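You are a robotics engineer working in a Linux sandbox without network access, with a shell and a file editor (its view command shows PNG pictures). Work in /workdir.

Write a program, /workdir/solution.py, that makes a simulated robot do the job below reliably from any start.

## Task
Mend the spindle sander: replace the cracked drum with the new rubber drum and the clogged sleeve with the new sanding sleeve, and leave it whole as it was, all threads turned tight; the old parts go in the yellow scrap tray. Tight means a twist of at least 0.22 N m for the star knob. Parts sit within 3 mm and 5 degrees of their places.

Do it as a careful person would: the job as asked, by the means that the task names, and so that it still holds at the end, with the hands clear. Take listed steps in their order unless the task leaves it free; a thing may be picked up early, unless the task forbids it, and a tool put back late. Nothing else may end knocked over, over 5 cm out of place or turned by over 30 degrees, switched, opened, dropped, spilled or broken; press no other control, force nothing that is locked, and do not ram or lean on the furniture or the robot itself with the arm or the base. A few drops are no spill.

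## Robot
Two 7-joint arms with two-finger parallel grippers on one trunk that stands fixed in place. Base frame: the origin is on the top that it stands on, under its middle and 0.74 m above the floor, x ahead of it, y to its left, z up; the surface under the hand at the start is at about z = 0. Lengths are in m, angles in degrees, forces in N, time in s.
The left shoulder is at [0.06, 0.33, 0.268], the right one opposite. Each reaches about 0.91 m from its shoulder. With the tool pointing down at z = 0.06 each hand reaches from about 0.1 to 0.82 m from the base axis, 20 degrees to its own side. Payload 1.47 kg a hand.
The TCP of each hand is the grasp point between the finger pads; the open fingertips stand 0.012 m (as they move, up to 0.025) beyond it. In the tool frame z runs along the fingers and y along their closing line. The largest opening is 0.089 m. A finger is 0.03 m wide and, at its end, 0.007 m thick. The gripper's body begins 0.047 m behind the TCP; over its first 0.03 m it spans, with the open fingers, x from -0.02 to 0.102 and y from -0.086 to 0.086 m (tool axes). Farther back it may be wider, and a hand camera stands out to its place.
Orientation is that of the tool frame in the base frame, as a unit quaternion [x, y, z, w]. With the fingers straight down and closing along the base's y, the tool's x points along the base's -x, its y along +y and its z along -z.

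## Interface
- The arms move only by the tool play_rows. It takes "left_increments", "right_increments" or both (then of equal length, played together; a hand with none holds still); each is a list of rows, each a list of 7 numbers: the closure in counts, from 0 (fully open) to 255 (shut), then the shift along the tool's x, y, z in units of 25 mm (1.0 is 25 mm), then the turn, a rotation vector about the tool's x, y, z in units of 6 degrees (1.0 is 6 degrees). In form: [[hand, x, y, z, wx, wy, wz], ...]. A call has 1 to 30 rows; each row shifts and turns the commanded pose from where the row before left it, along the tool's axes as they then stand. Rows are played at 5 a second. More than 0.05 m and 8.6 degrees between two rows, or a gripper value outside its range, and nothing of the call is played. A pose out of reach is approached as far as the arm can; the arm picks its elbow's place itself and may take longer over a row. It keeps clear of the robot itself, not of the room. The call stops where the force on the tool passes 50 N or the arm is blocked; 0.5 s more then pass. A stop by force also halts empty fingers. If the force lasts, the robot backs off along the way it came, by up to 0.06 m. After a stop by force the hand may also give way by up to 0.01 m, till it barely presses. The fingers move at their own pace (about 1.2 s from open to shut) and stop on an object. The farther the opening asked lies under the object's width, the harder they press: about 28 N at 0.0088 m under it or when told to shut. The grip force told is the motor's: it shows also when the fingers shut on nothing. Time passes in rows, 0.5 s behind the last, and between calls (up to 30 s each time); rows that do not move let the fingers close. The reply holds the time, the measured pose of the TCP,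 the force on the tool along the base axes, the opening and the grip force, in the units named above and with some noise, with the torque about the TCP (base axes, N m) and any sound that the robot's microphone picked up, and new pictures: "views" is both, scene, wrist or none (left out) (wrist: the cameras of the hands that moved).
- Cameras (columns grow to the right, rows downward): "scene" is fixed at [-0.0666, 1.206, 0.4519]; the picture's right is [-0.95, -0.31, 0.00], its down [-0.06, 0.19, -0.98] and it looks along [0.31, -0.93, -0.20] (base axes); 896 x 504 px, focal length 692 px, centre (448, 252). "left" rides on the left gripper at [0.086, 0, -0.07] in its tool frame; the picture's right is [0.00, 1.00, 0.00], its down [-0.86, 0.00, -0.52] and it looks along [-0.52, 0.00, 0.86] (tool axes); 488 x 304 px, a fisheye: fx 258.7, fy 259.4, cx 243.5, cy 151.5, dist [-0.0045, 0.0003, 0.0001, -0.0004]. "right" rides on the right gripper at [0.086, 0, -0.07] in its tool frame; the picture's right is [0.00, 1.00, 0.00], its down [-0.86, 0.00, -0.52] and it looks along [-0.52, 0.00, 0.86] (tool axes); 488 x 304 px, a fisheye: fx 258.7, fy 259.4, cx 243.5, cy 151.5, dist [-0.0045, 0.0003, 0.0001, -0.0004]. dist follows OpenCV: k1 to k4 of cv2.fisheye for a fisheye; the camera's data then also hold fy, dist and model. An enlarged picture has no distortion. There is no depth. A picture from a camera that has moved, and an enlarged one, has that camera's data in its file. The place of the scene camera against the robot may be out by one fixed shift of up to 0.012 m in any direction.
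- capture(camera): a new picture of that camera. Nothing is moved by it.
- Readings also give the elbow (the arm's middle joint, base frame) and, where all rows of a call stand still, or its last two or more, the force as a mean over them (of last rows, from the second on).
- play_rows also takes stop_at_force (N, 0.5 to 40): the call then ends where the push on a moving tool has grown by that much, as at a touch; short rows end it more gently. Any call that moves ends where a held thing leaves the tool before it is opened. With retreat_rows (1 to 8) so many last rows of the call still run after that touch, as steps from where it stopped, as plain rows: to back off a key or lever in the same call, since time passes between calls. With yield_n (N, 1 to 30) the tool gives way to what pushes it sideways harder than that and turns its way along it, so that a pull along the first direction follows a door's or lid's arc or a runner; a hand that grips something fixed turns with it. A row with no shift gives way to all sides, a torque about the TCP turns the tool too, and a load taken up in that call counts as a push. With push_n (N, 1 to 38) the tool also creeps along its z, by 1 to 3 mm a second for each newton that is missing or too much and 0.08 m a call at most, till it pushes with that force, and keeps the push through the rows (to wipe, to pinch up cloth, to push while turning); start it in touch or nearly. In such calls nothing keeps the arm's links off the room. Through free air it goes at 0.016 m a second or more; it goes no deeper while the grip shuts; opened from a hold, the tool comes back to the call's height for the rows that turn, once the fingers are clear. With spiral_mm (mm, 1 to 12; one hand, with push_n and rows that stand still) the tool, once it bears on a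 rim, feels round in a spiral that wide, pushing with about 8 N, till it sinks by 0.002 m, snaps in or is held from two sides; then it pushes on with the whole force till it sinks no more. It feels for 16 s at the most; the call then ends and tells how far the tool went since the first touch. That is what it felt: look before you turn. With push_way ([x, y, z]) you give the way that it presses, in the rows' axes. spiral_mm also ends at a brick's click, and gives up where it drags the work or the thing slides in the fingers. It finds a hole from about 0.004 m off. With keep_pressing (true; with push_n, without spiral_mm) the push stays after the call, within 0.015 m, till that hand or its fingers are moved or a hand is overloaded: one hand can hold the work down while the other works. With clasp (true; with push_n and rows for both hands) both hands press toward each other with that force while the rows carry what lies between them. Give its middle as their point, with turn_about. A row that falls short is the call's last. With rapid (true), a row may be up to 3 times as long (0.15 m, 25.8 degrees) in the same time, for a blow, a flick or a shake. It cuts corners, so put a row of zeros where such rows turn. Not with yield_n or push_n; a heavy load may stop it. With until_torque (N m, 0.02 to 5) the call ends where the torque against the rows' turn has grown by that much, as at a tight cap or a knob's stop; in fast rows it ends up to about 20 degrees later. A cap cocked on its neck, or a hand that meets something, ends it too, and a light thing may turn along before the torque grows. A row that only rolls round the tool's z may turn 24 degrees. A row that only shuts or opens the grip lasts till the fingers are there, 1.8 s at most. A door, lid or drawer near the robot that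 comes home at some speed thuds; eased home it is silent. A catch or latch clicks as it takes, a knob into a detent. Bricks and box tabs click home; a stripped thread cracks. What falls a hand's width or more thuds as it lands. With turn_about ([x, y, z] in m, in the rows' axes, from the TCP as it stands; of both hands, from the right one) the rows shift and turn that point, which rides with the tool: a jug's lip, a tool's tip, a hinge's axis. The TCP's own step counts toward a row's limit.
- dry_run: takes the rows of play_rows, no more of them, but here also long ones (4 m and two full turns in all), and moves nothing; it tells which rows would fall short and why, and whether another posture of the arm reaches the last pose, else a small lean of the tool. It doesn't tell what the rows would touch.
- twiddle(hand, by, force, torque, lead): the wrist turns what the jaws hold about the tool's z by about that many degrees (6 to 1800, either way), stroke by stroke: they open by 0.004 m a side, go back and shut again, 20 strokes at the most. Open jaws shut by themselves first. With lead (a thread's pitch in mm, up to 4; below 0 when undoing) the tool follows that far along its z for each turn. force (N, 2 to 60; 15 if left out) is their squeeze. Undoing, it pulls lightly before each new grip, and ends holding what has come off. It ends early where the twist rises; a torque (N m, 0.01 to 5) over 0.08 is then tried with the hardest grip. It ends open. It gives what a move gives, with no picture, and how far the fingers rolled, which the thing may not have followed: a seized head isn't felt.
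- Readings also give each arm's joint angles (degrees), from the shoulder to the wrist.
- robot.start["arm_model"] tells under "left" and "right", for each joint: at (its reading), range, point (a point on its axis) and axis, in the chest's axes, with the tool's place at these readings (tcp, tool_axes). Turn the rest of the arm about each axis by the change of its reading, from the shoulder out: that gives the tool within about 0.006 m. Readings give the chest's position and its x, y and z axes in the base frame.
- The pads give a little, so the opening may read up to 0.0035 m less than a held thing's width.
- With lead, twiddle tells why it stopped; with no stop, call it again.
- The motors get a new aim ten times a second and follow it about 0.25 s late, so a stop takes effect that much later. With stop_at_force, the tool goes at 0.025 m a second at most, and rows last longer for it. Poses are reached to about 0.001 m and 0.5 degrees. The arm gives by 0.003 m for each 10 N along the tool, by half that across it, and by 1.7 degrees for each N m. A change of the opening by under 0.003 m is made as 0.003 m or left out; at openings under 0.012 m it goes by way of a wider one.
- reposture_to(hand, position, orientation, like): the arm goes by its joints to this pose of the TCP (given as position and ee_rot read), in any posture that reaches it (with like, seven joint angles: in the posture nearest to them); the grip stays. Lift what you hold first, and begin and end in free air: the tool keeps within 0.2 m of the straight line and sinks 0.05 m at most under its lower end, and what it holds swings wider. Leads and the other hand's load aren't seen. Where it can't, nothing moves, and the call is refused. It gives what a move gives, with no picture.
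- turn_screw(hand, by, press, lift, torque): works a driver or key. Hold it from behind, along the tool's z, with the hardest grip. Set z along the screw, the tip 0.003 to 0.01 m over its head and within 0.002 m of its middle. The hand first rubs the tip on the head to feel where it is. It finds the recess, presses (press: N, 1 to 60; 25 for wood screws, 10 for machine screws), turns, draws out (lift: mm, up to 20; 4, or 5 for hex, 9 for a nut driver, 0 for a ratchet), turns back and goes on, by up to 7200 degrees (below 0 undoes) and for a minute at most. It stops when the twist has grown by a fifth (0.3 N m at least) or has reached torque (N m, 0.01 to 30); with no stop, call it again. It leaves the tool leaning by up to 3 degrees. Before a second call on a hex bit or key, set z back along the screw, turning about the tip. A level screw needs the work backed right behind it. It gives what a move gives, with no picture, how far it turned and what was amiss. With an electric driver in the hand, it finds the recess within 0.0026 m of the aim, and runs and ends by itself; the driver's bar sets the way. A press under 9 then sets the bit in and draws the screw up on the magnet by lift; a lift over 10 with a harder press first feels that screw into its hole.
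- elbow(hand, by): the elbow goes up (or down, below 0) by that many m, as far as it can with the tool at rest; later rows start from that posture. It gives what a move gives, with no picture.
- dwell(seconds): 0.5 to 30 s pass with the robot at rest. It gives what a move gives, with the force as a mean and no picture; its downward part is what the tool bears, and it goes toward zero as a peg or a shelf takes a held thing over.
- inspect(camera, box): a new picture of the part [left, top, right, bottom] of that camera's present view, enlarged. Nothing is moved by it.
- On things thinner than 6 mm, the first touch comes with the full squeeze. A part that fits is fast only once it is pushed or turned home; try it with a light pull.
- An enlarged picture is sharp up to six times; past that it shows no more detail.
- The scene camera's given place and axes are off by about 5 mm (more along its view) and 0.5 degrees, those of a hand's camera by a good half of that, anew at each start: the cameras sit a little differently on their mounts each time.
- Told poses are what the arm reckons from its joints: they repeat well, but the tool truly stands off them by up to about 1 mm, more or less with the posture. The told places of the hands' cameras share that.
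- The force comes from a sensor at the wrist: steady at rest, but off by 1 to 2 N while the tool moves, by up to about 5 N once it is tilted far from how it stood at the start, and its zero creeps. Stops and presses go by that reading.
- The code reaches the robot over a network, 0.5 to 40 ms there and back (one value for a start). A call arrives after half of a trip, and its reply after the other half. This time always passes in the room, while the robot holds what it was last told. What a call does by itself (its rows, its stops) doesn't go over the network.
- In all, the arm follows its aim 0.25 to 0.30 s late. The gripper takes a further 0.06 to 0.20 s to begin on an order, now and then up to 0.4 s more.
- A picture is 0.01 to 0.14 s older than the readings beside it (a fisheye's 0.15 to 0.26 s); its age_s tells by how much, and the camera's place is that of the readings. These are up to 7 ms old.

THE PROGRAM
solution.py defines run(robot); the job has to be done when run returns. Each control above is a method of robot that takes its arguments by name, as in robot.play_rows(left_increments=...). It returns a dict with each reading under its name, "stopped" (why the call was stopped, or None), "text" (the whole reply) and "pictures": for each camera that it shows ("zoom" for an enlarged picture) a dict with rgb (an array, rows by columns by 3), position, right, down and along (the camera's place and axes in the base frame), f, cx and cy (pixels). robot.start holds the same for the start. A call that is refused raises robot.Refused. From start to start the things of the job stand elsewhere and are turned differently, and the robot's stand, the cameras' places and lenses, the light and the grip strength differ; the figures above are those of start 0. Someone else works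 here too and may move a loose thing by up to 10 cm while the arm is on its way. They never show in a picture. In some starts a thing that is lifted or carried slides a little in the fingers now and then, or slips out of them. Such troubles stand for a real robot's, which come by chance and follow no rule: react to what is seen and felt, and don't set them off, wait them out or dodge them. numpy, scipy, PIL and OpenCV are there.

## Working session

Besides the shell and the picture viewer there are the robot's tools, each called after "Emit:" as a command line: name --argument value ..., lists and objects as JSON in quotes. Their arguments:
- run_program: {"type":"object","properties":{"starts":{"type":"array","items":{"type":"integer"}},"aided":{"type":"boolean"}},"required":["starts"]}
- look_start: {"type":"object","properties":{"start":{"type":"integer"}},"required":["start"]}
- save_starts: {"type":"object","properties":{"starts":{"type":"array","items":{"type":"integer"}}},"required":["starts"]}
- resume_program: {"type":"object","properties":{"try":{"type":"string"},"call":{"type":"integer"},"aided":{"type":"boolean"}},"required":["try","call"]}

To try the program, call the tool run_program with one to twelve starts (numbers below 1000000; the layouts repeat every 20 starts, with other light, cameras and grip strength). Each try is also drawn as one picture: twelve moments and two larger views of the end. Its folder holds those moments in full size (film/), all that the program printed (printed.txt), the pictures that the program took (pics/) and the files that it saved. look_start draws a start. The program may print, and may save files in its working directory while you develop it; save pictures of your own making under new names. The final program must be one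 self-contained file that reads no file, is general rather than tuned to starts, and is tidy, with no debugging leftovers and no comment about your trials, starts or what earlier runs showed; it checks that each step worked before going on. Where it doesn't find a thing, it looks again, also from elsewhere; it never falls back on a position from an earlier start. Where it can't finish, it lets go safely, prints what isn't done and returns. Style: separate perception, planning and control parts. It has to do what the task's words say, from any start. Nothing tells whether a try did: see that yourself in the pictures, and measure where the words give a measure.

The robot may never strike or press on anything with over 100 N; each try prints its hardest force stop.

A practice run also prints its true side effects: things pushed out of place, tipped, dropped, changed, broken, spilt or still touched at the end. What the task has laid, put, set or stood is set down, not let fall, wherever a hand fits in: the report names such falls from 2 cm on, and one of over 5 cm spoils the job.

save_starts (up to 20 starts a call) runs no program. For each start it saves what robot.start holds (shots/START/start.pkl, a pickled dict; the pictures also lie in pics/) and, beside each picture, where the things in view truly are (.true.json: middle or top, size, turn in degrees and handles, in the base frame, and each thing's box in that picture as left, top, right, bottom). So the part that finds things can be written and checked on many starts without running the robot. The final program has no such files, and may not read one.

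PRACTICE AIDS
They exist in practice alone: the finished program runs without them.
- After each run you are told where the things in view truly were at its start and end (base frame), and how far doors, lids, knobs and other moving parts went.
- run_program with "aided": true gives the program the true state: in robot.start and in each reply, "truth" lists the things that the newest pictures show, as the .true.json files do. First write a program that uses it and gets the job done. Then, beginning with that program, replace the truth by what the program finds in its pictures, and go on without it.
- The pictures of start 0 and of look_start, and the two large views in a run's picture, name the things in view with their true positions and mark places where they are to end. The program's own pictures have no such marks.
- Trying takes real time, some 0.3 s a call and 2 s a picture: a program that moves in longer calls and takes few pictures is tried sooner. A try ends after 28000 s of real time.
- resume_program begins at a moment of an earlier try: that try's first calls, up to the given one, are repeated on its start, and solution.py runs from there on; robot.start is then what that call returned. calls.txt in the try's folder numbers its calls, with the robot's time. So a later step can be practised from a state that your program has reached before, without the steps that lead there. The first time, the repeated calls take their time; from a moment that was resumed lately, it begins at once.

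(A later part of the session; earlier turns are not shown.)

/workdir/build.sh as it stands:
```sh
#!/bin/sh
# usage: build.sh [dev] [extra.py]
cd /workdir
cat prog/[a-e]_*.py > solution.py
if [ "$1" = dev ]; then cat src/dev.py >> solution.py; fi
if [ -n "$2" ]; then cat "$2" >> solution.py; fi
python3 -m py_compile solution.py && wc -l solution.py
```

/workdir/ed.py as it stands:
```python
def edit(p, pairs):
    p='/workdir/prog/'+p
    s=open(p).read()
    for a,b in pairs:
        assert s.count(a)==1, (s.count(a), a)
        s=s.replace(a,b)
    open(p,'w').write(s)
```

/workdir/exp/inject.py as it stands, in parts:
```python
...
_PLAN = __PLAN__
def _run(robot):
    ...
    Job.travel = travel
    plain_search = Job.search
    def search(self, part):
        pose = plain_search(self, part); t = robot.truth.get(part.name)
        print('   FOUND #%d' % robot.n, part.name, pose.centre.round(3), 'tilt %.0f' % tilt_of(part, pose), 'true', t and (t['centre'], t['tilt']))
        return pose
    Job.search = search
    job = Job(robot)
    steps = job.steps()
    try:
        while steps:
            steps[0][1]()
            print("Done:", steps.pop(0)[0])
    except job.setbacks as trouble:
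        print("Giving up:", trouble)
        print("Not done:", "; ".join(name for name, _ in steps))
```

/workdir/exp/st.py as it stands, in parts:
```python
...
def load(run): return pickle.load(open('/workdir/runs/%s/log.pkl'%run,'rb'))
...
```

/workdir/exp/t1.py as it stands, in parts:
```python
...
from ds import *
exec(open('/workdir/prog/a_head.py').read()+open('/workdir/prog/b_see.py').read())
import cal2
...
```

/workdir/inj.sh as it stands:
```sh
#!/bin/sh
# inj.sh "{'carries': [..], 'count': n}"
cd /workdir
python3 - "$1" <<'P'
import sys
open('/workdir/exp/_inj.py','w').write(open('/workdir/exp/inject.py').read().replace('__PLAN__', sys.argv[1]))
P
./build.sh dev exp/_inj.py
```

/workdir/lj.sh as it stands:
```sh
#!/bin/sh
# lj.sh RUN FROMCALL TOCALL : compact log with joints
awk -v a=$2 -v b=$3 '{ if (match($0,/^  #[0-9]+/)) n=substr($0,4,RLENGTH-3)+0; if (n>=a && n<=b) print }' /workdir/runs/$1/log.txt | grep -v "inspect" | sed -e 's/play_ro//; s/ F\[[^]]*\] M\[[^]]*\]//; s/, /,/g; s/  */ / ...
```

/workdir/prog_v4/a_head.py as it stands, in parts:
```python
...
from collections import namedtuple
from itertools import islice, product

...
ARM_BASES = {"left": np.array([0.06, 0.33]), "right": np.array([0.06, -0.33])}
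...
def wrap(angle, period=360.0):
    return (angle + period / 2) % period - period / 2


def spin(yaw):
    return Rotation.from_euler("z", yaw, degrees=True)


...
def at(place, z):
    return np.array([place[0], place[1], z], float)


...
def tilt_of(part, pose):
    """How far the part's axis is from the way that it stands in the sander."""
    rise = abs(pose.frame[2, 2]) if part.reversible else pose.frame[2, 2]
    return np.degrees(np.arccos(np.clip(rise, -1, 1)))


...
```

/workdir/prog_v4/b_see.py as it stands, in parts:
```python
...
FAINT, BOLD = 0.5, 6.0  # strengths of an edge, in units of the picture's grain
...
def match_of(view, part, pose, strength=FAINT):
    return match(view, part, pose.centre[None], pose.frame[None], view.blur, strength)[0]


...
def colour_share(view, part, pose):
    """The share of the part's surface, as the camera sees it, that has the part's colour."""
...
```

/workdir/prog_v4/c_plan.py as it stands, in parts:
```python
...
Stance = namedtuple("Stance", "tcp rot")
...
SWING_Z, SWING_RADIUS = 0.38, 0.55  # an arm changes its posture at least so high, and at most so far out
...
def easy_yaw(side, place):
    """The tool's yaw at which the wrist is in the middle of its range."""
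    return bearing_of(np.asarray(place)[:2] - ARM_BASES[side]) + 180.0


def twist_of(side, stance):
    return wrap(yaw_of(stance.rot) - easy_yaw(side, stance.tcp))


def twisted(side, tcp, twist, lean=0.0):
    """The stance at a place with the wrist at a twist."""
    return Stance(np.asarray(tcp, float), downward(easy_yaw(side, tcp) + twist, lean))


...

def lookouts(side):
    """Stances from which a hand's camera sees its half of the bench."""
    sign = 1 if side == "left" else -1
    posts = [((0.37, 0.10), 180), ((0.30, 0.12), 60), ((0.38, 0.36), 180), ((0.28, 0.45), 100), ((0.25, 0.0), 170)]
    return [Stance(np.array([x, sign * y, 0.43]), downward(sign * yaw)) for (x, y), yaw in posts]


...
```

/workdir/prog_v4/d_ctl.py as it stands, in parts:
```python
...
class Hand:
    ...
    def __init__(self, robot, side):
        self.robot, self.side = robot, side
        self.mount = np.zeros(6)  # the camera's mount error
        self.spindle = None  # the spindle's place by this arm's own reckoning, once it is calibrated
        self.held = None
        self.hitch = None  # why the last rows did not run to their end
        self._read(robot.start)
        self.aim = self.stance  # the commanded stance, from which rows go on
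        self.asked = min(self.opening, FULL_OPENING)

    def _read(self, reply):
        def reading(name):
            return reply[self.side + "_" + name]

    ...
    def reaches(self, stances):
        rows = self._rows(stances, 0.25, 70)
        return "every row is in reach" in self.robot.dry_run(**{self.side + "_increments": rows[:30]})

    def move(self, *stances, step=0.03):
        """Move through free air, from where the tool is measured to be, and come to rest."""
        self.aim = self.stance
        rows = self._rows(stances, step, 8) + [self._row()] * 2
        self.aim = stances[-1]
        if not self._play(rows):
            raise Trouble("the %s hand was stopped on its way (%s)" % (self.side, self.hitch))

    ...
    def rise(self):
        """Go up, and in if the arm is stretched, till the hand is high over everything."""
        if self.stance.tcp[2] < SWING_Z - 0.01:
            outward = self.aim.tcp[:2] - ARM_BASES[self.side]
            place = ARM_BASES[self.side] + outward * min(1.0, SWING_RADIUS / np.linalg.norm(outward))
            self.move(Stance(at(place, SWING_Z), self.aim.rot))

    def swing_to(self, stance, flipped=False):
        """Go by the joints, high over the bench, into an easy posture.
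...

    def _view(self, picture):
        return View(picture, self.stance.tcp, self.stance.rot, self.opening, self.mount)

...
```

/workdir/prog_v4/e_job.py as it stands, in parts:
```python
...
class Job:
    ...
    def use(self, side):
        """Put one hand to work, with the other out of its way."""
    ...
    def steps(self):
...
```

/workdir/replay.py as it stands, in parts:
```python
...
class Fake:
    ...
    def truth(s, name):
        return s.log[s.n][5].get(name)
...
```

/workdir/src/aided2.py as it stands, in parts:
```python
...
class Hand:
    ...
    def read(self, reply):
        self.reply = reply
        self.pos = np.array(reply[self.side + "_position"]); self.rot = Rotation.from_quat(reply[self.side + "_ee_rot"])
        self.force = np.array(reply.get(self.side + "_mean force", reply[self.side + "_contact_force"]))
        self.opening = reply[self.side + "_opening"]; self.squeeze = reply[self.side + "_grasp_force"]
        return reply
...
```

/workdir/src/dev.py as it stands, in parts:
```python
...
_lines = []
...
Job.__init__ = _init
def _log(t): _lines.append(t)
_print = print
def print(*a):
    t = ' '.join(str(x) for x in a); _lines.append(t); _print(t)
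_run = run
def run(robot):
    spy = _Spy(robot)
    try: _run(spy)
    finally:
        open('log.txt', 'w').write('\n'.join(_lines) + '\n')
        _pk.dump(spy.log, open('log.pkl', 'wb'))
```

```bash
cd /workdir; ./lj.sh 025_start89 436 490 200; echo; ./lj.sh 025_start89 600 660 200
```

```text
 FOUND #439 new rubber drum [0.118 0.227 0.03 ] tilt 0 true ([0.117,0.227,0.03],0)
 #440 l t631 p[0.1165,0.2272,0.38] yaw29 o0.0887 g0 J[66,-67,-1,135,-1,111,-86] 
Trying again: it found no way there; nothing moved
 #441 l t632 p[0.1165,0.2272,0.3798] yaw29 o0.0887 g0 J[66,-67,-1,135,-1,111,-86] 
 #442 l f15 t633 p[0.1167,0.2274,0.4002] yaw29 o0.0887 g0 J[66,-64,-1,131,-1,113,-86] 
 #443 l t634 p[0.1167,0.2275,0.4] yaw29 o0.0887 g0 J[66,-64,-1,131,-1,113,-86] 
 #445 l t638 p[0.0813,0.1374,0.2199] yaw96 o0.0887 g0 J[43,-70,28,160,26,88,-31] 
 #446 capture {'camera': 'left'}
 #453 l t645 p[0.0813,0.1374,0.22] yaw96 o0.0887 g0 J[43,-70,28,160,26,88,-31] 
 #454 dry {'left "row 3,4,5 (row 3: the arm would meet the robot's body; short by 0.019 m and 3.0 degrees; no clear posture reaches th
 #455 l t645 p[0.0813,0.1374,0.22] yaw96 o0.0887 g0 J[43,-70,28,160,26,88,-31] 
 #456 dry {'left "row 5 (row 5: the arm would meet the robot's body; short by 0.025 m and 0.0 degrees; no clear posture reaches the last
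 #457 l t646 p[0.0813,0.1374,0.22] yaw96 o0.0887 g0 J[43,-70,28,160,26,88,-31] 
 #458 dry {'left "row 4,5,6 (row 4: the arm would meet the robot's body; short by 0.009 m and 10.0 degrees; no clear posture reaches t
 FOUND #458 new rubber drum [0.117 0.227 0.03 ] tilt 0 true ([0.117,0.227,0.03],0)
 #459 l t648 p[0.0817,0.1383,0.3798] yaw97 o0.0887 g0 J[37,-60,19,131,17,106,-30] 
Trying again: it found no way there; nothing moved
 #460 l t649 p[0.0817,0.1383,0.3797] yaw97 o0.0887 g0 J[37,-60,19,131,17,106,-30] 
 #461 l f15 t651 p[0.0817,0.1387,0.4001] yaw97 o0.0887 g0 J[36,-58,18,126,16,109,-30] 
 #462 l t652 p[0.0816,0.1386,0.3999] yaw97 o0.0887 g0 J[37,-58,18,127,16,109,-30] 
 #464 l t655 p[0.0824,0.1373,0.2204] yaw97 o0.0887 g0 J[42,-71,28,160,26,88,-31] 
 #465 capture {'camera': 'left'}
 #472 l t662 p[0.0824,0.1373,0.2204] yaw97 o0.0887 g0 J[42,-71,28,160,26,88,-31] 
 #473 dry {'left "row 3,4,5 (row 3: the arm would meet the robot's body; short by 0.01 m and 2.0 degrees; no clear posture reaches the
 #474 l t663 p[0.0824,0.1373,0.2204] yaw97 o0.0887 g0 J[42,-71,28,160,26,88,-31] 
 #475 dry {'left "row 5 (row 5: the arm would meet the robot's body; short by 0.024 m and 0.0 degrees; no clear posture reaches the last
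 #476 l t664 p[0.0824,0.1373,0.2204] yaw97 o0.0887 g0 J[42,-71,28,160,26,88,-31] 
 #477 dry {'left "row 4,5,6 (row 4: the arm would meet the robot's body; short by 0.007 m and 8.0 degrees; no clear posture reaches th
 FOUND #477 new rubber drum [0.117 0.227 0.03 ] tilt 0 true ([0.117,0.227,0.03],0)
 #478 l t666 p[0.0825,0.1379,0.3801] yaw97 o0.0887 g0 J[37,-59,19,131,17,106,-30] 
 #479 l repostu t672 p[0.1165,0.227,0.3801] yaw119 o0.0887 g0 J[93,-41,-11,126,172,-94,-156] 
 #480 l t673 p[0.1166,0.227,0.38] yaw119 o0.0887 g0 J[93,-41,-11,126,172,-94,-156] 
 #481 dry {'left "row 4,5,6,7,8 (row 4: the arm would meet the robot's body; short by 0.127 m and 0.0 degrees; no clear posture reac
 #482 dry {'left "row 3,4,5,6,7 (row 3: the arm would meet the robot's body; short by 0.03 m and 2.0 degrees; no clear posture reach
 #483 dry {'left "row 4,5,6,7,8 (row 4: the arm would meet the robot's body; short by 0.14 m and 0.0 degrees; no clear posture reach
 #484 dry {'left "row 4,5,6,7,8 (row 4: the arm would meet the robot's body; short by 0.14 m and 7.0 degrees; no clear posture reach
 #485 dry {'left "row 3,4,5,6,7 (row 3: the arm would meet the robot's body; short by 0.024 m and 6.0 degrees; no clear posture reac
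 #486 dry {'left "row 3,4,5,6,7 (row 3: the arm would meet the robot's body; short by 0.03 m and 2.0 degrees; no clear posture reach
 #487 dry {'left "row 4,5,6,7,8 (row 4: the arm would meet the robot's body; short by 0.136 m and 14.0 degrees; no clear posture rea
 #488 dry {'left "row 4,5,6,7,8 (row 4: the arm would meet the robot's body; short by 0.129 m and 7.0 degrees; no clear posture reac
 #489 dry {'left "row 3,4,5,6,7 (row 3: the arm would meet the robot's body; short by 0.024 m and 4.0 degrees; no clear posture reac
 #490 dry {'left "row 3,4,5,6,7 (row 3: the arm would meet the robot's body; short by 0.024 m and 4.0 degrees; no clear posture reac

 FOUND #601 new rubber drum [0.206 0.242 0.03 ] tilt 0 true ([0.205,0.243,0.03],0)
 #602 l t785 p[0.2056,0.2444,0.38] yaw149 o0.0887 g0 J[29,-58,0,133,0,104,-1] 
 #603 l repostu t790 p[0.2049,0.2421,0.3805] yaw-106 o0.0887 g0 J[68,-37,-23,120,174,-88,-57] 
 #604 l t791 p[0.206,0.2414,0.3793] yaw-106 o0.0887 g0 J[69,-36,-23,120,174,-88,-57] 
 #606 l t793 p[0.2062,0.2419,0.3793] yaw-106 o0.0598 g0 J[69,-36,-24,120,174,-88,-57] 
 #607 l t796 p[0.2065,0.2414,0.1369] yaw-106 o0.0598 g0 J[72,-33,-40,156,164,-47,-59] 
 #609 l t798 p[0.2051,0.2434,0.0991] yaw-106 o0.0598 g0 J[78,-30,-48,159,160,-40,-57] 
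 #611 l t799 p[0.2065,0.2439,0.0991] yaw-106 o0.0598 g0 J[78,-30,-48,159,160,-40,-57] 
 #612 l f4 t802 p[0.2058,0.2442,0.0566] yaw-106 o0.0598 g0 J[89,-24,-61,161,157,-30,-57] 
 #613 l t804 p[0.2057,0.2443,0.0569] yaw-106 o0.0357 g15 J[89,-24,-61,161,157,-30,-57] 
 #614 l f15 t805 p[0.2062,0.244,0.0667] yaw-106 o0.0357 g16 J[86,-26,-58,161,157,-32,-56] 
 T new rubber drum [0.205,0.243,0.04] yaw 172.0 tilt 0 
 #615 l t808 p[0.2066,0.2428,0.3797] yaw-106 o0.0357 g16 J[79,-40,-27,120,170,-89,-49] 
 T new rubber drum [0.206,0.242,0.353] yaw 172.0 tilt 0 
Trying again: it found no way there; nothing moved
 #616 l f15 t809 p[0.2067,0.2428,0.3895] yaw-106 o0.0357 g16 J[79,-39,-27,118,170,-91,-49] 
 T new rubber drum [0.206,0.242,0.363] yaw 172.0 tilt 0 
 #617 dry {'left 'row 4,5,6,7,8 (row 4: joint 1 at its end (1 is at the shoulder); short by 0.034 m and 16.0 degrees; another postur
 #618 dry {'left 'row 4,5,6,7,8 (row 4: joint 1 at its end (1 is at the shoulder); short by 0.044 m and 16.0 degrees; another postur
 #619 dry {'left 'row 4,5,6,7,8 (row 4: joint 1 at its end (1 is at the shoulder); short by 0.029 m and 14.0 degrees; another postur
 #620 dry {'left 'row 6,7,8,9,10 (row 6: joint 1,7 at its end (1 is at the shoulder); short by 0.039 m and 27.0 degrees; another po
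 #621 dry {'left 'row 5,6,7,8,9 (row 5: joint 1,6,7 at its end (1 is at the shoulder); short by 0.018 m and 10.0 degrees; another 
 #622 dry {'left 'row 4,5,6,7 (row 4: joint 1,6 at its end (1 is at the shoulder); short by 0.006 m and 2.0 degrees; another posture
 #624 l t813 p[0.2282,0.1414,0.1815] yaw-138 o0.0357 g16 J[123,-31,-65,135,158,-58,-65] 
 T new rubber drum [0.227,0.141,0.155] yaw 139.0 tilt 0 
 #626 l t815 p[0.2322,0.1438,0.1807] yaw-138 o0.0357 g16 J[123,-33,-66,135,158,-58,-67] 
 T new rubber drum [0.23,0.143,0.154] yaw 139.0 tilt 2 
 #627 l f4 t816 p[0.232,0.1437,0.1634] yaw-138 o0.0357 g16 J[124,-32,-69,137,157,-55,-67] 
 T new rubber drum [0.23,0.142,0.137] yaw 139.0 tilt 2 
 #628 l f3 t818 p[0.232,0.1441,0.1574] yaw-138 o0.0357 g16 J[125,-32,-70,137,156,-54,-67] stopped in row 5 (left hand): the force on the tool changed by as much as was asked; the commanded pose now li
 T new rubber drum [0.23,0.143,0.13] yaw 139.0 tilt 1 
 #629 l t819 p[0.2316,0.1434,0.1571] yaw-138 o0.0541 g0 J[125,-32,-71,137,156,-54,-67] 
 T new rubber drum [0.229,0.142,0.13] yaw 140.0 tilt 0 
 #630 l t821 p[0.2324,0.144,0.218] yaw-138 o0.0541 g0 J[121,-34,-61,131,159,-64,-66] 
 #632 l t822 p[0.2323,0.1441,0.2178] yaw-138 o0.0887 g0 J[121,-34,-61,131,159,-64,-66] 
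 #634 l t827 p[0.2294,0.1407,0.3201] yaw132 o0.0887 g0 J[141,-44,-51,120,146,-90,-128] 
 #635 capture {'camera': 'left'}
 #641 l t833 p[0.2293,0.1407,0.3201] yaw132 o0.0887 g0 J[141,-44,-51,120,146,-90,-128] 
 #643 l t835 p[0.23,0.1422,0.2501] yaw132 o0.0887 g0 J[140,-45,-57,131,142,-80,-127] 
 #644 capture {'camera': 'left'}
 FOUND #648 new rubber drum [0.23 0.141 0.13 ] tilt 0 true ([0.229,0.142,0.13],0)
 #650 l t840 p[0.23,0.1422,0.2501] yaw132 o0.0598 g0 J[140,-45,-57,131,142,-80,-127] 
 #651 l t842 p[0.2295,0.141,0.2373] yaw117 o0.0598 g0 J[143,-49,-57,133,139,-81,-137] 
 #653 l t844 p[0.2305,0.1408,0.1988] yaw117 o0.0598 g0 J[143,-49,-62,138,135,-75,-136] 
 #655 l t845 p[0.2305,0.1407,0.1989] yaw117 o0.0598 g0 J[143,-49,-62,138,135,-75,-136] 
 #656 l f4 t848 p[0.2298,0.1409,0.1568] yaw117 o0.0598 g0 J[145,-49,-67,142,131,-69,-134] 
 #657 l t850 p[0.2299,0.1409,0.1571] yaw117 o0.0354 g18 J[145,-49,-67,142,131,-69,-134] 
 #658 l f15 t851 p[0.2305,0.1407,0.1673] yaw117 o0.0354 g17 J[145,-49,-66,141,132,-71,-134] 
 T new rubber drum [0.23,0.142,0.14] yaw 140.0 tilt 0 
 #659 l t853 p[0.2283,0.1404,0.3798] yaw117 o0.0354 g17 J[134,-34,-50,108,154,-94,-155] 
 T new rubber drum [0.228,0.142,0.353] yaw 139.0 tilt 0 
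Trying again: it found no way there; nothing moved
 #660 l f15 t854 p[0.2283,0.1406,0.3902] yaw117 o0.0354 g17 J[131,-30,-49,105,156,-94,-159] 
 T new rubber drum [0.228,0.142,0.363] yaw 139.0 tilt 0 
```

```bash
cd /workdir; python3 - <<'P'
from exp.st import *
L=load('025_start89')
d=L[0][4]
import pprint
pprint.pprint(d['arm_model']['left'],width=200,compact=True)
P
grep -n "swing_to\|flipped" -r prog_v2/*.py | cut -c1-170
```

```text
{'at': [69.23, -47.66, -25.94, 120.03, -19.43, 103.72, -133.64],
 'axis': [[0.0, 0.0, -1.0], [0.935, 0.3546, 0.0], [0.2621, -0.6911, -0.6736], [0.7364, 0.5943, -0.3233], [-0.6712, 0.7019, -0.2383], [0.7228, 0.691, -0.0003], [-0.0007, 0.0011, 1.0]],
 'point': [[0.06, 0.33, 0.0], [0.06, 0.33, 0.0], [-0.0168, 0.5325, 0.1974], [0.016, 0.5109, 0.2323], [0.2524, 0.3009, 0.3849], [0.2524, 0.3009, 0.3849], [0.305, 0.2459, 0.288]],
 'range': [[-175.0, 175.0], [-116.0, 118.0], [-175.0, 175.0], [-3.0, 181.0], [-175.0, 175.0], [-95.0, 178.0], [-175.0, 175.0]],
 'slides': [False, False, False, False, False, False, False],
 'tcp': [0.3051, 0.2457, 0.1382],
 'tool_axes': [[-1.0, -0.0013, -0.0007], [-0.0013, 1.0, -0.0011], [0.0007, -0.0011, -1.0]]}
prog_v2/c_plan.py:10:FOLDED_GAP = 0.205  # the least distance from shoulder to wrist, unless the wrist is flipped
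prog_v2/d_ctl.py:24:        self.flipped = abs(reading("joint angles")[4]) > 110
prog_v2/d_ctl.py:115:    def swing_to(self, stance, flipped=False):
prog_v2/d_ctl.py:118:        With the wrist flipped, the hand hangs on the near side of the forearm and gets closer to its own base.
prog_v2/d_ctl.py:125:        like += [flip, -85, roll - flip] if flipped else [0, 85, roll]
prog_v2/d_ctl.py:133:        if self.flipped:
prog_v2/d_ctl.py:134:            self.swing_to(lookouts(self.side)[0])
prog_v2/e_job.py:29:                self.hand.swing_to(stance)
prog_v2/e_job.py:216:                self.hand.swing_to(Stance(at(close_in[0].tcp, SWING_Z), close_in[0].rot), flipped=True)
```

```bash
cd /workdir; cat > exp/flip1.py <<'P'

def _run(robot):
    job = Job(robot); job.use('left'); hand = job.hand; side='left'; sign=-1
    def joints(): return [int(j) for j in robot.log[-1][4]['left_joint angles']]
    def repost(stance, like):
        try:
            reply = hand._read(robot.reposture_to(hand=side, position=stance.tcp.tolist(), orientation=stance.rot.as_quat().tolist(), like=[float(a) for a in like]))
            hand.aim = stance
            return True
        except robot.Refused as e:
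            return False
    def pivot(twist, lean, radius, z):
        way = spin(-37.0)
        place = at(ARM_BASES[side], z) + way.apply([radius, 0, 0])
        return Stance(place, Rotation.from_rotvec(way.apply([0, -lean, 0]), degrees=True) * twisted(side, place, twist).rot)
    for lean, radius, z in ((60, 0.55, 0.42), (75, 0.55, 0.45), (45, 0.55, 0.38)):
      for twist in (90, -90):
        p = pivot(twist, lean, radius, z)
        try:
            hand.move(p); j0 = joints()
            roll = -sign * twist; flip = np.copysign(160, roll)
            t0 = robot.log[-1][4]['time_s']
            ok = repost(p, [37, -15, 0, 110, flip, -20, roll - flip]); j1 = joints()
            print(lean, twist, j0, 'flip', ok, j1, round(robot.log[-1][4]['time_s'] - t0))
            for place, tw in (((0.206, 0.242), 60), ((0.117, 0.227), 10), ((0.2, 0.35), 110)):
                g = twisted(side, at(place, SWING_Z), np.copysign(tw, twist))
                r = hand.reaches([g])
                if r:
                    hand.move(g); jj = joints()
                    r2 = hand.reaches([p]); hand.move(p)
                    print('    ', place, jj, r2, joints())
                else: print('    ', place, 'no', str([v for k, v in robot.log[-1][4].items() if 'short' in k])[:150])
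            ok = repost(p, [37, -15, 0, 110, 0, 20, roll]); print('   unflip', ok, joints())
            hand.move(lookouts(side)[0])
        except Trouble as e:
            print('trouble', e, joints()); hand.swing_to(lookouts(side)[0])
P
./build.sh dev exp/flip1.py
```

```text
1872 solution.py
```

Emit:
run_program --starts '[9]' --aided true

```text
start 9: the program ran to its end; ended at 248 s after 97 calls; force stops 0; side effects: none; picture: runs/027_start9/film.png
truly, at the start (base frame, m): new rubber drum middle [0.082, 0.139, 0.03], turned 166.0 degrees; new sanding sleeve middle [0.262, 0.288, 0.03], turned 128.0 degrees; clamp washer middle [0.265, 0.08, 0.17], turned -90.0 degrees; star knob middle [0.265, 0.08, 0.189], turned -90.0 degrees; clogged sleeve middle [0.265, 0.08, 0.134], turned -90.0 degrees; yellow scrap tray top [0.27, -0.175, 0.004], turned -90.0 degrees; leaflet middle [0.522, -0.082, 0.133], turned -99.0 degrees; spindle sander middle [0.27, 0.08, 0.093], turned -90.0 degrees; yellow scrap tray middle [0.27, -0.175, 0.018], turned -90.0 degrees
truly, at the end (base frame, m): new rubber drum middle [0.082, 0.139, 0.03], turned 166.0 degrees; new sanding sleeve middle [0.262, 0.288, 0.03], turned 128.0 degrees; clamp washer middle [0.265, 0.08, 0.17], turned -90.0 degrees; star knob middle [0.265, 0.08, 0.189], turned -90.0 degrees; clogged sleeve middle [0.265, 0.08, 0.134], turned -90.0 degrees; yellow scrap tray top [0.27, -0.175, 0.004], turned -90.0 degrees; spindle sander middle [0.27, 0.08, 0.093], turned -90.0 degrees; leaflet middle [0.522, -0.082, 0.133], turned -99.0 degrees; long side board middle [0.235, -0.756, 0.031], turned 0.0 degrees; long side board middle [0.235, -0.802, 0.031], turned 0.0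 degrees
 flip True [65, -5, -23, 100, 168, -24, -79] 4
     (0.206, 0.242) [91, -38, -27, 120, 163, -94, -82] True [92, -8, -45, 102, 153, -26, -66]
     (0.117, 0.227) [98, -42, -12, 126, 171, -94, -142] True [98, -9, -49, 102, 148, -26, -61]
     (0.2, 0.35) [44, -41, -20, 124, 166, -94, -34] True [68, -5, -26, 101, 166, -25, -77]
   unflip True [21, -18, 17, 134, 24, 4, 70]
60 -90 [55, -19, -20, 133, -28, 5, -68] flip True [14, -5, 19, 101, -170, -24, 81] 4
     (0.206, 0.242) [-26, -37, 26, 120, -164, -94, 85] True [-22, -9, 47, 102, -147, -26, 60]
     (0.117, 0.227) [29, -41, 11, 125, -172, -94, 147] True [-19, -8, 46, 102, -150, -25, 63]
     (0.2, 0.35) [-26, -35, 8, 122, -175, -92, 58] True [-20, -9, 45, 103, -147, -26, 60]
   unflip True [46, -18, -11, 134, -17, 3, -76]
75 90 [14, -16, 28, 119, 129, -2, -31] flip True [27, -14, 13, 114, 155, -4, -61] 1
     (0.206, 0.242) [91, -38, -27, 120, 163, -94, -82] True [19, -15, 22, 116, 143, -4, -47]
     (0.117, 0.227) [94, -41, -12, 126, 172, -94, -146] True [28, -14, 12, 114, 158, -5, -64]
     (0.2, 0.35) [17, -36, -11, 123, 173, -92, -53] True [24, -14, 16, 115, 150, -5, -55]
   unflip True [65, -17, -16, 136, 41, -20, 49]
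75 -90 [57, -16, -25, 118, -135, -3, 37] flip True [51, -15, -19, 116, -144, -4, 49] 1
     (0.206, 0.242) [-31, -38, 28, 120, -162, -94, 81] True [56, -16, -24, 117, -139, -3, 41]
     (0.117, 0.227) [27, -41, 12, 126, -171, -94, 146] True [48, -14, -14, 114, -154, -4, 60]
     (0.2, 0.35) [-26, -35, 7, 123, -175, -92, 58] True [56, -16, -25, 118, -135, -3, 37]
   unflip True [27, -17, 4, 140, -17, -18, -73]
45 90 [-50, -53, 62, 121, 76, 56, 42] flip True [10, 6, 30, 88, 172, -41, -83] 4
     (0.206, 0.242) [-87, 38, 152, 120, 162, -94, -82] True [-24, 17, 80, 90, 143, -45, -62]
     (0.117, 0.227) [-84, 41, 167, 126, 171, -94, -145] True [-25, 17, 81, 90, 144, -45, -62]
trouble the left hand was stopped on its way (left hand out of reach, approached as far as the arm can) [-138, -3, 176, 90, 175, -44, -82]
45 -90 [50, -15, -12, 127, -8, 22, -84] flip True [51, 6, -17, 88, -175, -41, 86] 4
     (0.206, 0.242) [147, 39, -151, 120, -162, -94, 81] True [99, 17, -82, 90, -142, -45, 61]
     (0.117, 0.227) no ['row 2 (row 2: joint 1, 6 at its end (1 is at the shoulder); short by 0.031 m and 5.0 degrees; another posture of the arm reaches the last pose)']
     (0.2, 0.35) [131, 38, -163, 123, -169, -93, 44] True [102, 22, -90, 92, -133, -48, 54]
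   unflip True [46, -14, -8, 127, -5, 21, -85]
```

```bash
cd /workdir; python3 - <<'P'
from ed import edit
edit('c_plan.py', [('''def lookouts(side):''','''def straight_wrist(side, twist):
    """A stance with the tool nearly in line with the forearm, so that the wrist flips with little swing."""
    outward = spin(easy_yaw(side, lookouts(side)[0].tcp) - 180)
    stance = twisted(side, at(ARM_BASES[side], 0.42) + outward.apply([0.52, 0, 0]), twist)
    return Stance(stance.tcp, Rotation.from_rotvec(outward.apply([0, -52, 0]), degrees=True) * stance.rot)


def lookouts(side):''')])
s=open('prog/d_ctl.py').read()
a=s.index('    def swing_to('); b=s.index('    def _view(')
s=s[:a]+'''    def _repose(self, stance, flip, bend):
        """Go to a stance with the wrist bent so far; by the joints where the arm finds a way."""
        roll = -self.sense * twist_of(self.side, stance)
        like = [self.sense * wrap(easy_yaw(self.side, stance.tcp) - 180), -15, 0, 110,
                160 * flip, -bend if flip else bend, roll - 160 * flip]
        with suppress(self.robot.Refused):
            self._read(self.robot.reposture_to(hand=self.side, position=stance.tcp.tolist(),
                                               orientation=stance.rot.as_quat().tolist(),
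                                               like=[float(angle) for angle in like]))
        self.move(stance)

    def swing_to(self, stance, flipped=False):
        """Go high over the bench into an easy posture.

        With the wrist flipped, the hand hangs on the near side of the forearm and gets closer to its own base.
        """
        self.rise()
        flip = np.copysign(flipped, -self.sense * twist_of(self.side, stance))
        if flip != self.flip:
            halfway = straight_wrist(self.side, -90 * self.sense * (self.flip or flip))
            self.move(halfway)
            self._repose(halfway, flip, 25)
        self._repose(stance, flip, 85)

    def unflip(self):
        if self.flip:
            self.swing_to(lookouts(self.side)[0])

'''+s[b:]
open('prog/d_ctl.py','w').write(s)
edit('d_ctl.py', [('''        self.flipped = abs(reading("joint angles")[4]) > 110
''','''        forearm = reading("joint angles")[4]
        self.flip = np.sign(forearm) * (abs(forearm) > 110)  # which way the wrist is flipped, or zero
'''),
('''        self.robot, self.side = robot, side
''','''        self.robot, self.side = robot, side
        self.sense = 1 if side == "right" else -1  # of its joints' turns about the vertical
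''')])
edit('a_head.py', [('from itertools import','from contextlib import suppress\nfrom itertools import')])
P
grep -n "flipped" prog/*.py
cat > exp/flip2.py <<'P'

def _run(robot):
    job = Job(robot)
    for side, sg in (('left', 1), ('right', -1)):
        job.use(side); hand = job.hand
        def joints(): return [int(j) for j in robot.log[-1][4][side + '_joint angles']]
        for place, tw in (((0.206, 0.242), 60), ((0.117, 0.227), 10), ((0.2, 0.35), -110), ((0.15, 0.2), -40), ((0.19, 0.4), 130), ((0.05, 0.18), -70)):
            try:
                n0 = sum(e[1] == 'reposture_to' for e in robot.log)
                g = twisted(side, at(np.array(place) * [1, sg], SWING_Z), tw)
                hand.swing_to(g, flipped=True); j1 = joints()
                hand.unflip()
                print(side, place, tw, j1, joints(), sum(e[1] == 'reposture_to' for e in robot.log) - n0)
            except Trouble as e:
                print('trouble', place, e, joints()); hand.unflip()
P
./build.sh dev exp/flip2.py
```

```text
prog/c_plan.py:10:FOLDED_GAP = 0.205  # the least distance from shoulder to wrist, unless the wrist is flipped
prog/d_ctl.py:26:        self.flip = np.sign(forearm) * (abs(forearm) > 110)  # which way the wrist is flipped, or zero
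prog/d_ctl.py:135:    def swing_to(self, stance, flipped=False):
prog/d_ctl.py:138:        With the wrist flipped, the hand hangs on the near side of the forearm and gets closer to its own base.
prog/d_ctl.py:141:        flip = np.copysign(flipped, -self.sense * twist_of(self.side, stance))
prog/e_job.py:238:                self.hand.swing_to(Stance(at(close_in[0].tcp, SWING_Z), close_in[0].rot), flipped=True)
1868 solution.py
```

Emit:
run_program --starts '[9]' --aided true

```text
start 9: the program ran to its end; ended at 323 s after 128 calls; force stops 0; side effects: none; picture: runs/028_start9/film.png
truly, at the start (base frame, m): new rubber drum middle [0.082, 0.139, 0.03], turned 166.0 degrees; new sanding sleeve middle [0.262, 0.288, 0.03], turned 128.0 degrees; clamp washer middle [0.265, 0.08, 0.17], turned -90.0 degrees; star knob middle [0.265, 0.08, 0.189], turned -90.0 degrees; clogged sleeve middle [0.265, 0.08, 0.134], turned -90.0 degrees; yellow scrap tray top [0.27, -0.175, 0.004], turned -90.0 degrees; leaflet middle [0.522, -0.082, 0.133], turned -99.0 degrees; spindle sander middle [0.27, 0.08, 0.093], turned -90.0 degrees; yellow scrap tray middle [0.27, -0.175, 0.018], turned -90.0 degrees
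truly, at the end (base frame, m): new rubber drum middle [0.082, 0.139, 0.03], turned 166.0 degrees; new sanding sleeve middle [0.262, 0.288, 0.03], turned 128.0 degrees; clamp washer middle [0.265, 0.08, 0.17], turned -90.0 degrees; star knob middle [0.265, 0.08, 0.189], turned -90.0 degrees; clogged sleeve middle [0.265, 0.08, 0.134], turned -90.0 degrees; yellow scrap tray top [0.27, -0.175, 0.004], turned -90.0 degrees; leaflet middle [0.522, -0.082, 0.133], turned -99.0 degrees; spindle sander middle [0.27, 0.08, 0.093], turned -90.0 degrees; yellow scrap tray middle [0.27, -0.175, 0.018], turned -90.0 degrees
left (0.206, 0.242) 60 [51, -29, -10, 119, 174, -90, -108] [33, -14, 2, 98, 0, 96, 36] 4
left (0.117, 0.227) 10 [84, -40, -8, 125, 174, -94, -153] [33, -14, 2, 98, 0, 95, 35] 4
left (0.2, 0.35) -110 [-27, -35, 8, 123, -175, -92, 57] [36, -14, 0, 99, 0, 95, 36] 4
left (0.15, 0.2) -40 [32, -32, 11, 120, -174, -91, 126] [36, -14, 0, 98, 0, 96, 36] 4
left (0.19, 0.4) 130 [-8, -34, -9, 122, 174, -91, -37] [31, -14, 3, 98, 0, 95, 35] 4
left (0.05, 0.18) -70 [70, -33, 10, 121, -174, -91, 95] [35, -14, 0, 98, 0, 95, 36] 4
right (0.206, 0.242) 60 [8, -30, 11, 119, -174, -90, 107] [35, -14, 0, 98, 0, 95, 36] 4
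right (0.117, 0.227) 10 [35, -40, 9, 125, -174, -94, 151] [36, -14, 0, 98, 0, 95, 36] 4
right (0.2, 0.35) -110 [12, -35, -8, 122, 175, -92, -57] [33, -14, 2, 98, 0, 95, 36] 4
right (0.15, 0.2) -40 [76, -32, -9, 120, 174, -91, -127] [33, -14, 2, 98, 0, 96, 35] 4
right (0.19, 0.4) 130 [-47, -33, 8, 121, -175, -92, 38] [34, -14, 1, 98, 0, 95, 35] 4
right (0.05, 0.18) -70 [112, -33, -8, 121, 175, -91, -99] [33, -14, 2, 98, 0, 96, 36] 4
```

```bash
cd /workdir; python3 - <<'P'
s=open('src/dev.py').read()
s=s.replace('''def _log(t): _lines.append(t)
''','''def _log(t): _lines.append(t)
_exams = []
_examine = Job.examine
def _examine_logged(self, part, pose, off):
    import sys
    view, fit = _examine(self, part, pose, off)
    spy = self.hand.robot; t = spy.truth.get(part.name)
    f = sys._getframe(1); chain = []
    while f and len(chain) < 6: chain.append(f.f_code.co_name); f = f.f_back
    chain = [c for c in chain if c[0] != '<']
    err = t and np.linalg.norm(np.array(t['centre']) - fit.centre)
    _exams.append((spy.n, part.name, tuple(pose), tuple(fit), chain, t))
    _log('      E %s %s tilt %.0f m%.2f b%.2f c%.2f err %s %s' % (part.name, fit.centre.round(3), tilt_of(part, fit), match_of(view, part, fit), match_of(view, part, fit, BOLD), colour_share(view, part, fit), t and int(err * 1000), '/'.join(chain[:4])))
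    return view, fit
Job.examine = _examine_logged
''').replace('''        _pk.dump(spy.log, open('log.pkl', 'wb'))''','''        _pk.dump(spy.log, open('log.pkl', 'wb')); _pk.dump(_exams, open('exams.pkl', 'wb'))''')
open('src/dev.py','w').write(s)
s=open('exp/inject.py').read()
s=s.replace("print('   FOUND #%d' % robot.n, part.name, pose.centre.round(3), 'tilt %.0f' % tilt_of(part, pose), 'true', t and (t['centre'], t['tilt']))","_log('   FOUND #%d %s %s tilt %.0f true %s' % (robot.n, part.name, pose.centre.round(3), tilt_of(part, pose), t and (t['centre'], t['tilt'])))")
s=s.replace('''    steps = job.steps()
''','''    steps = job.steps()[:_PLAN.get('steps', 99)]
''').replace('''print("Done:", steps.pop(0)[0])''','''_log("Done: " + steps.pop(0)[0])''')
s+='''    print('END', [p.name for p in todo for p in p[:1]] and len(steps))
'''
open('exp/inject.py','w').write(s)
P
./inj.sh "{'carries':[2,3],'count':2,'frac':(0.25,0.8),'steps':5}"
```

```text
1923 solution.py
```

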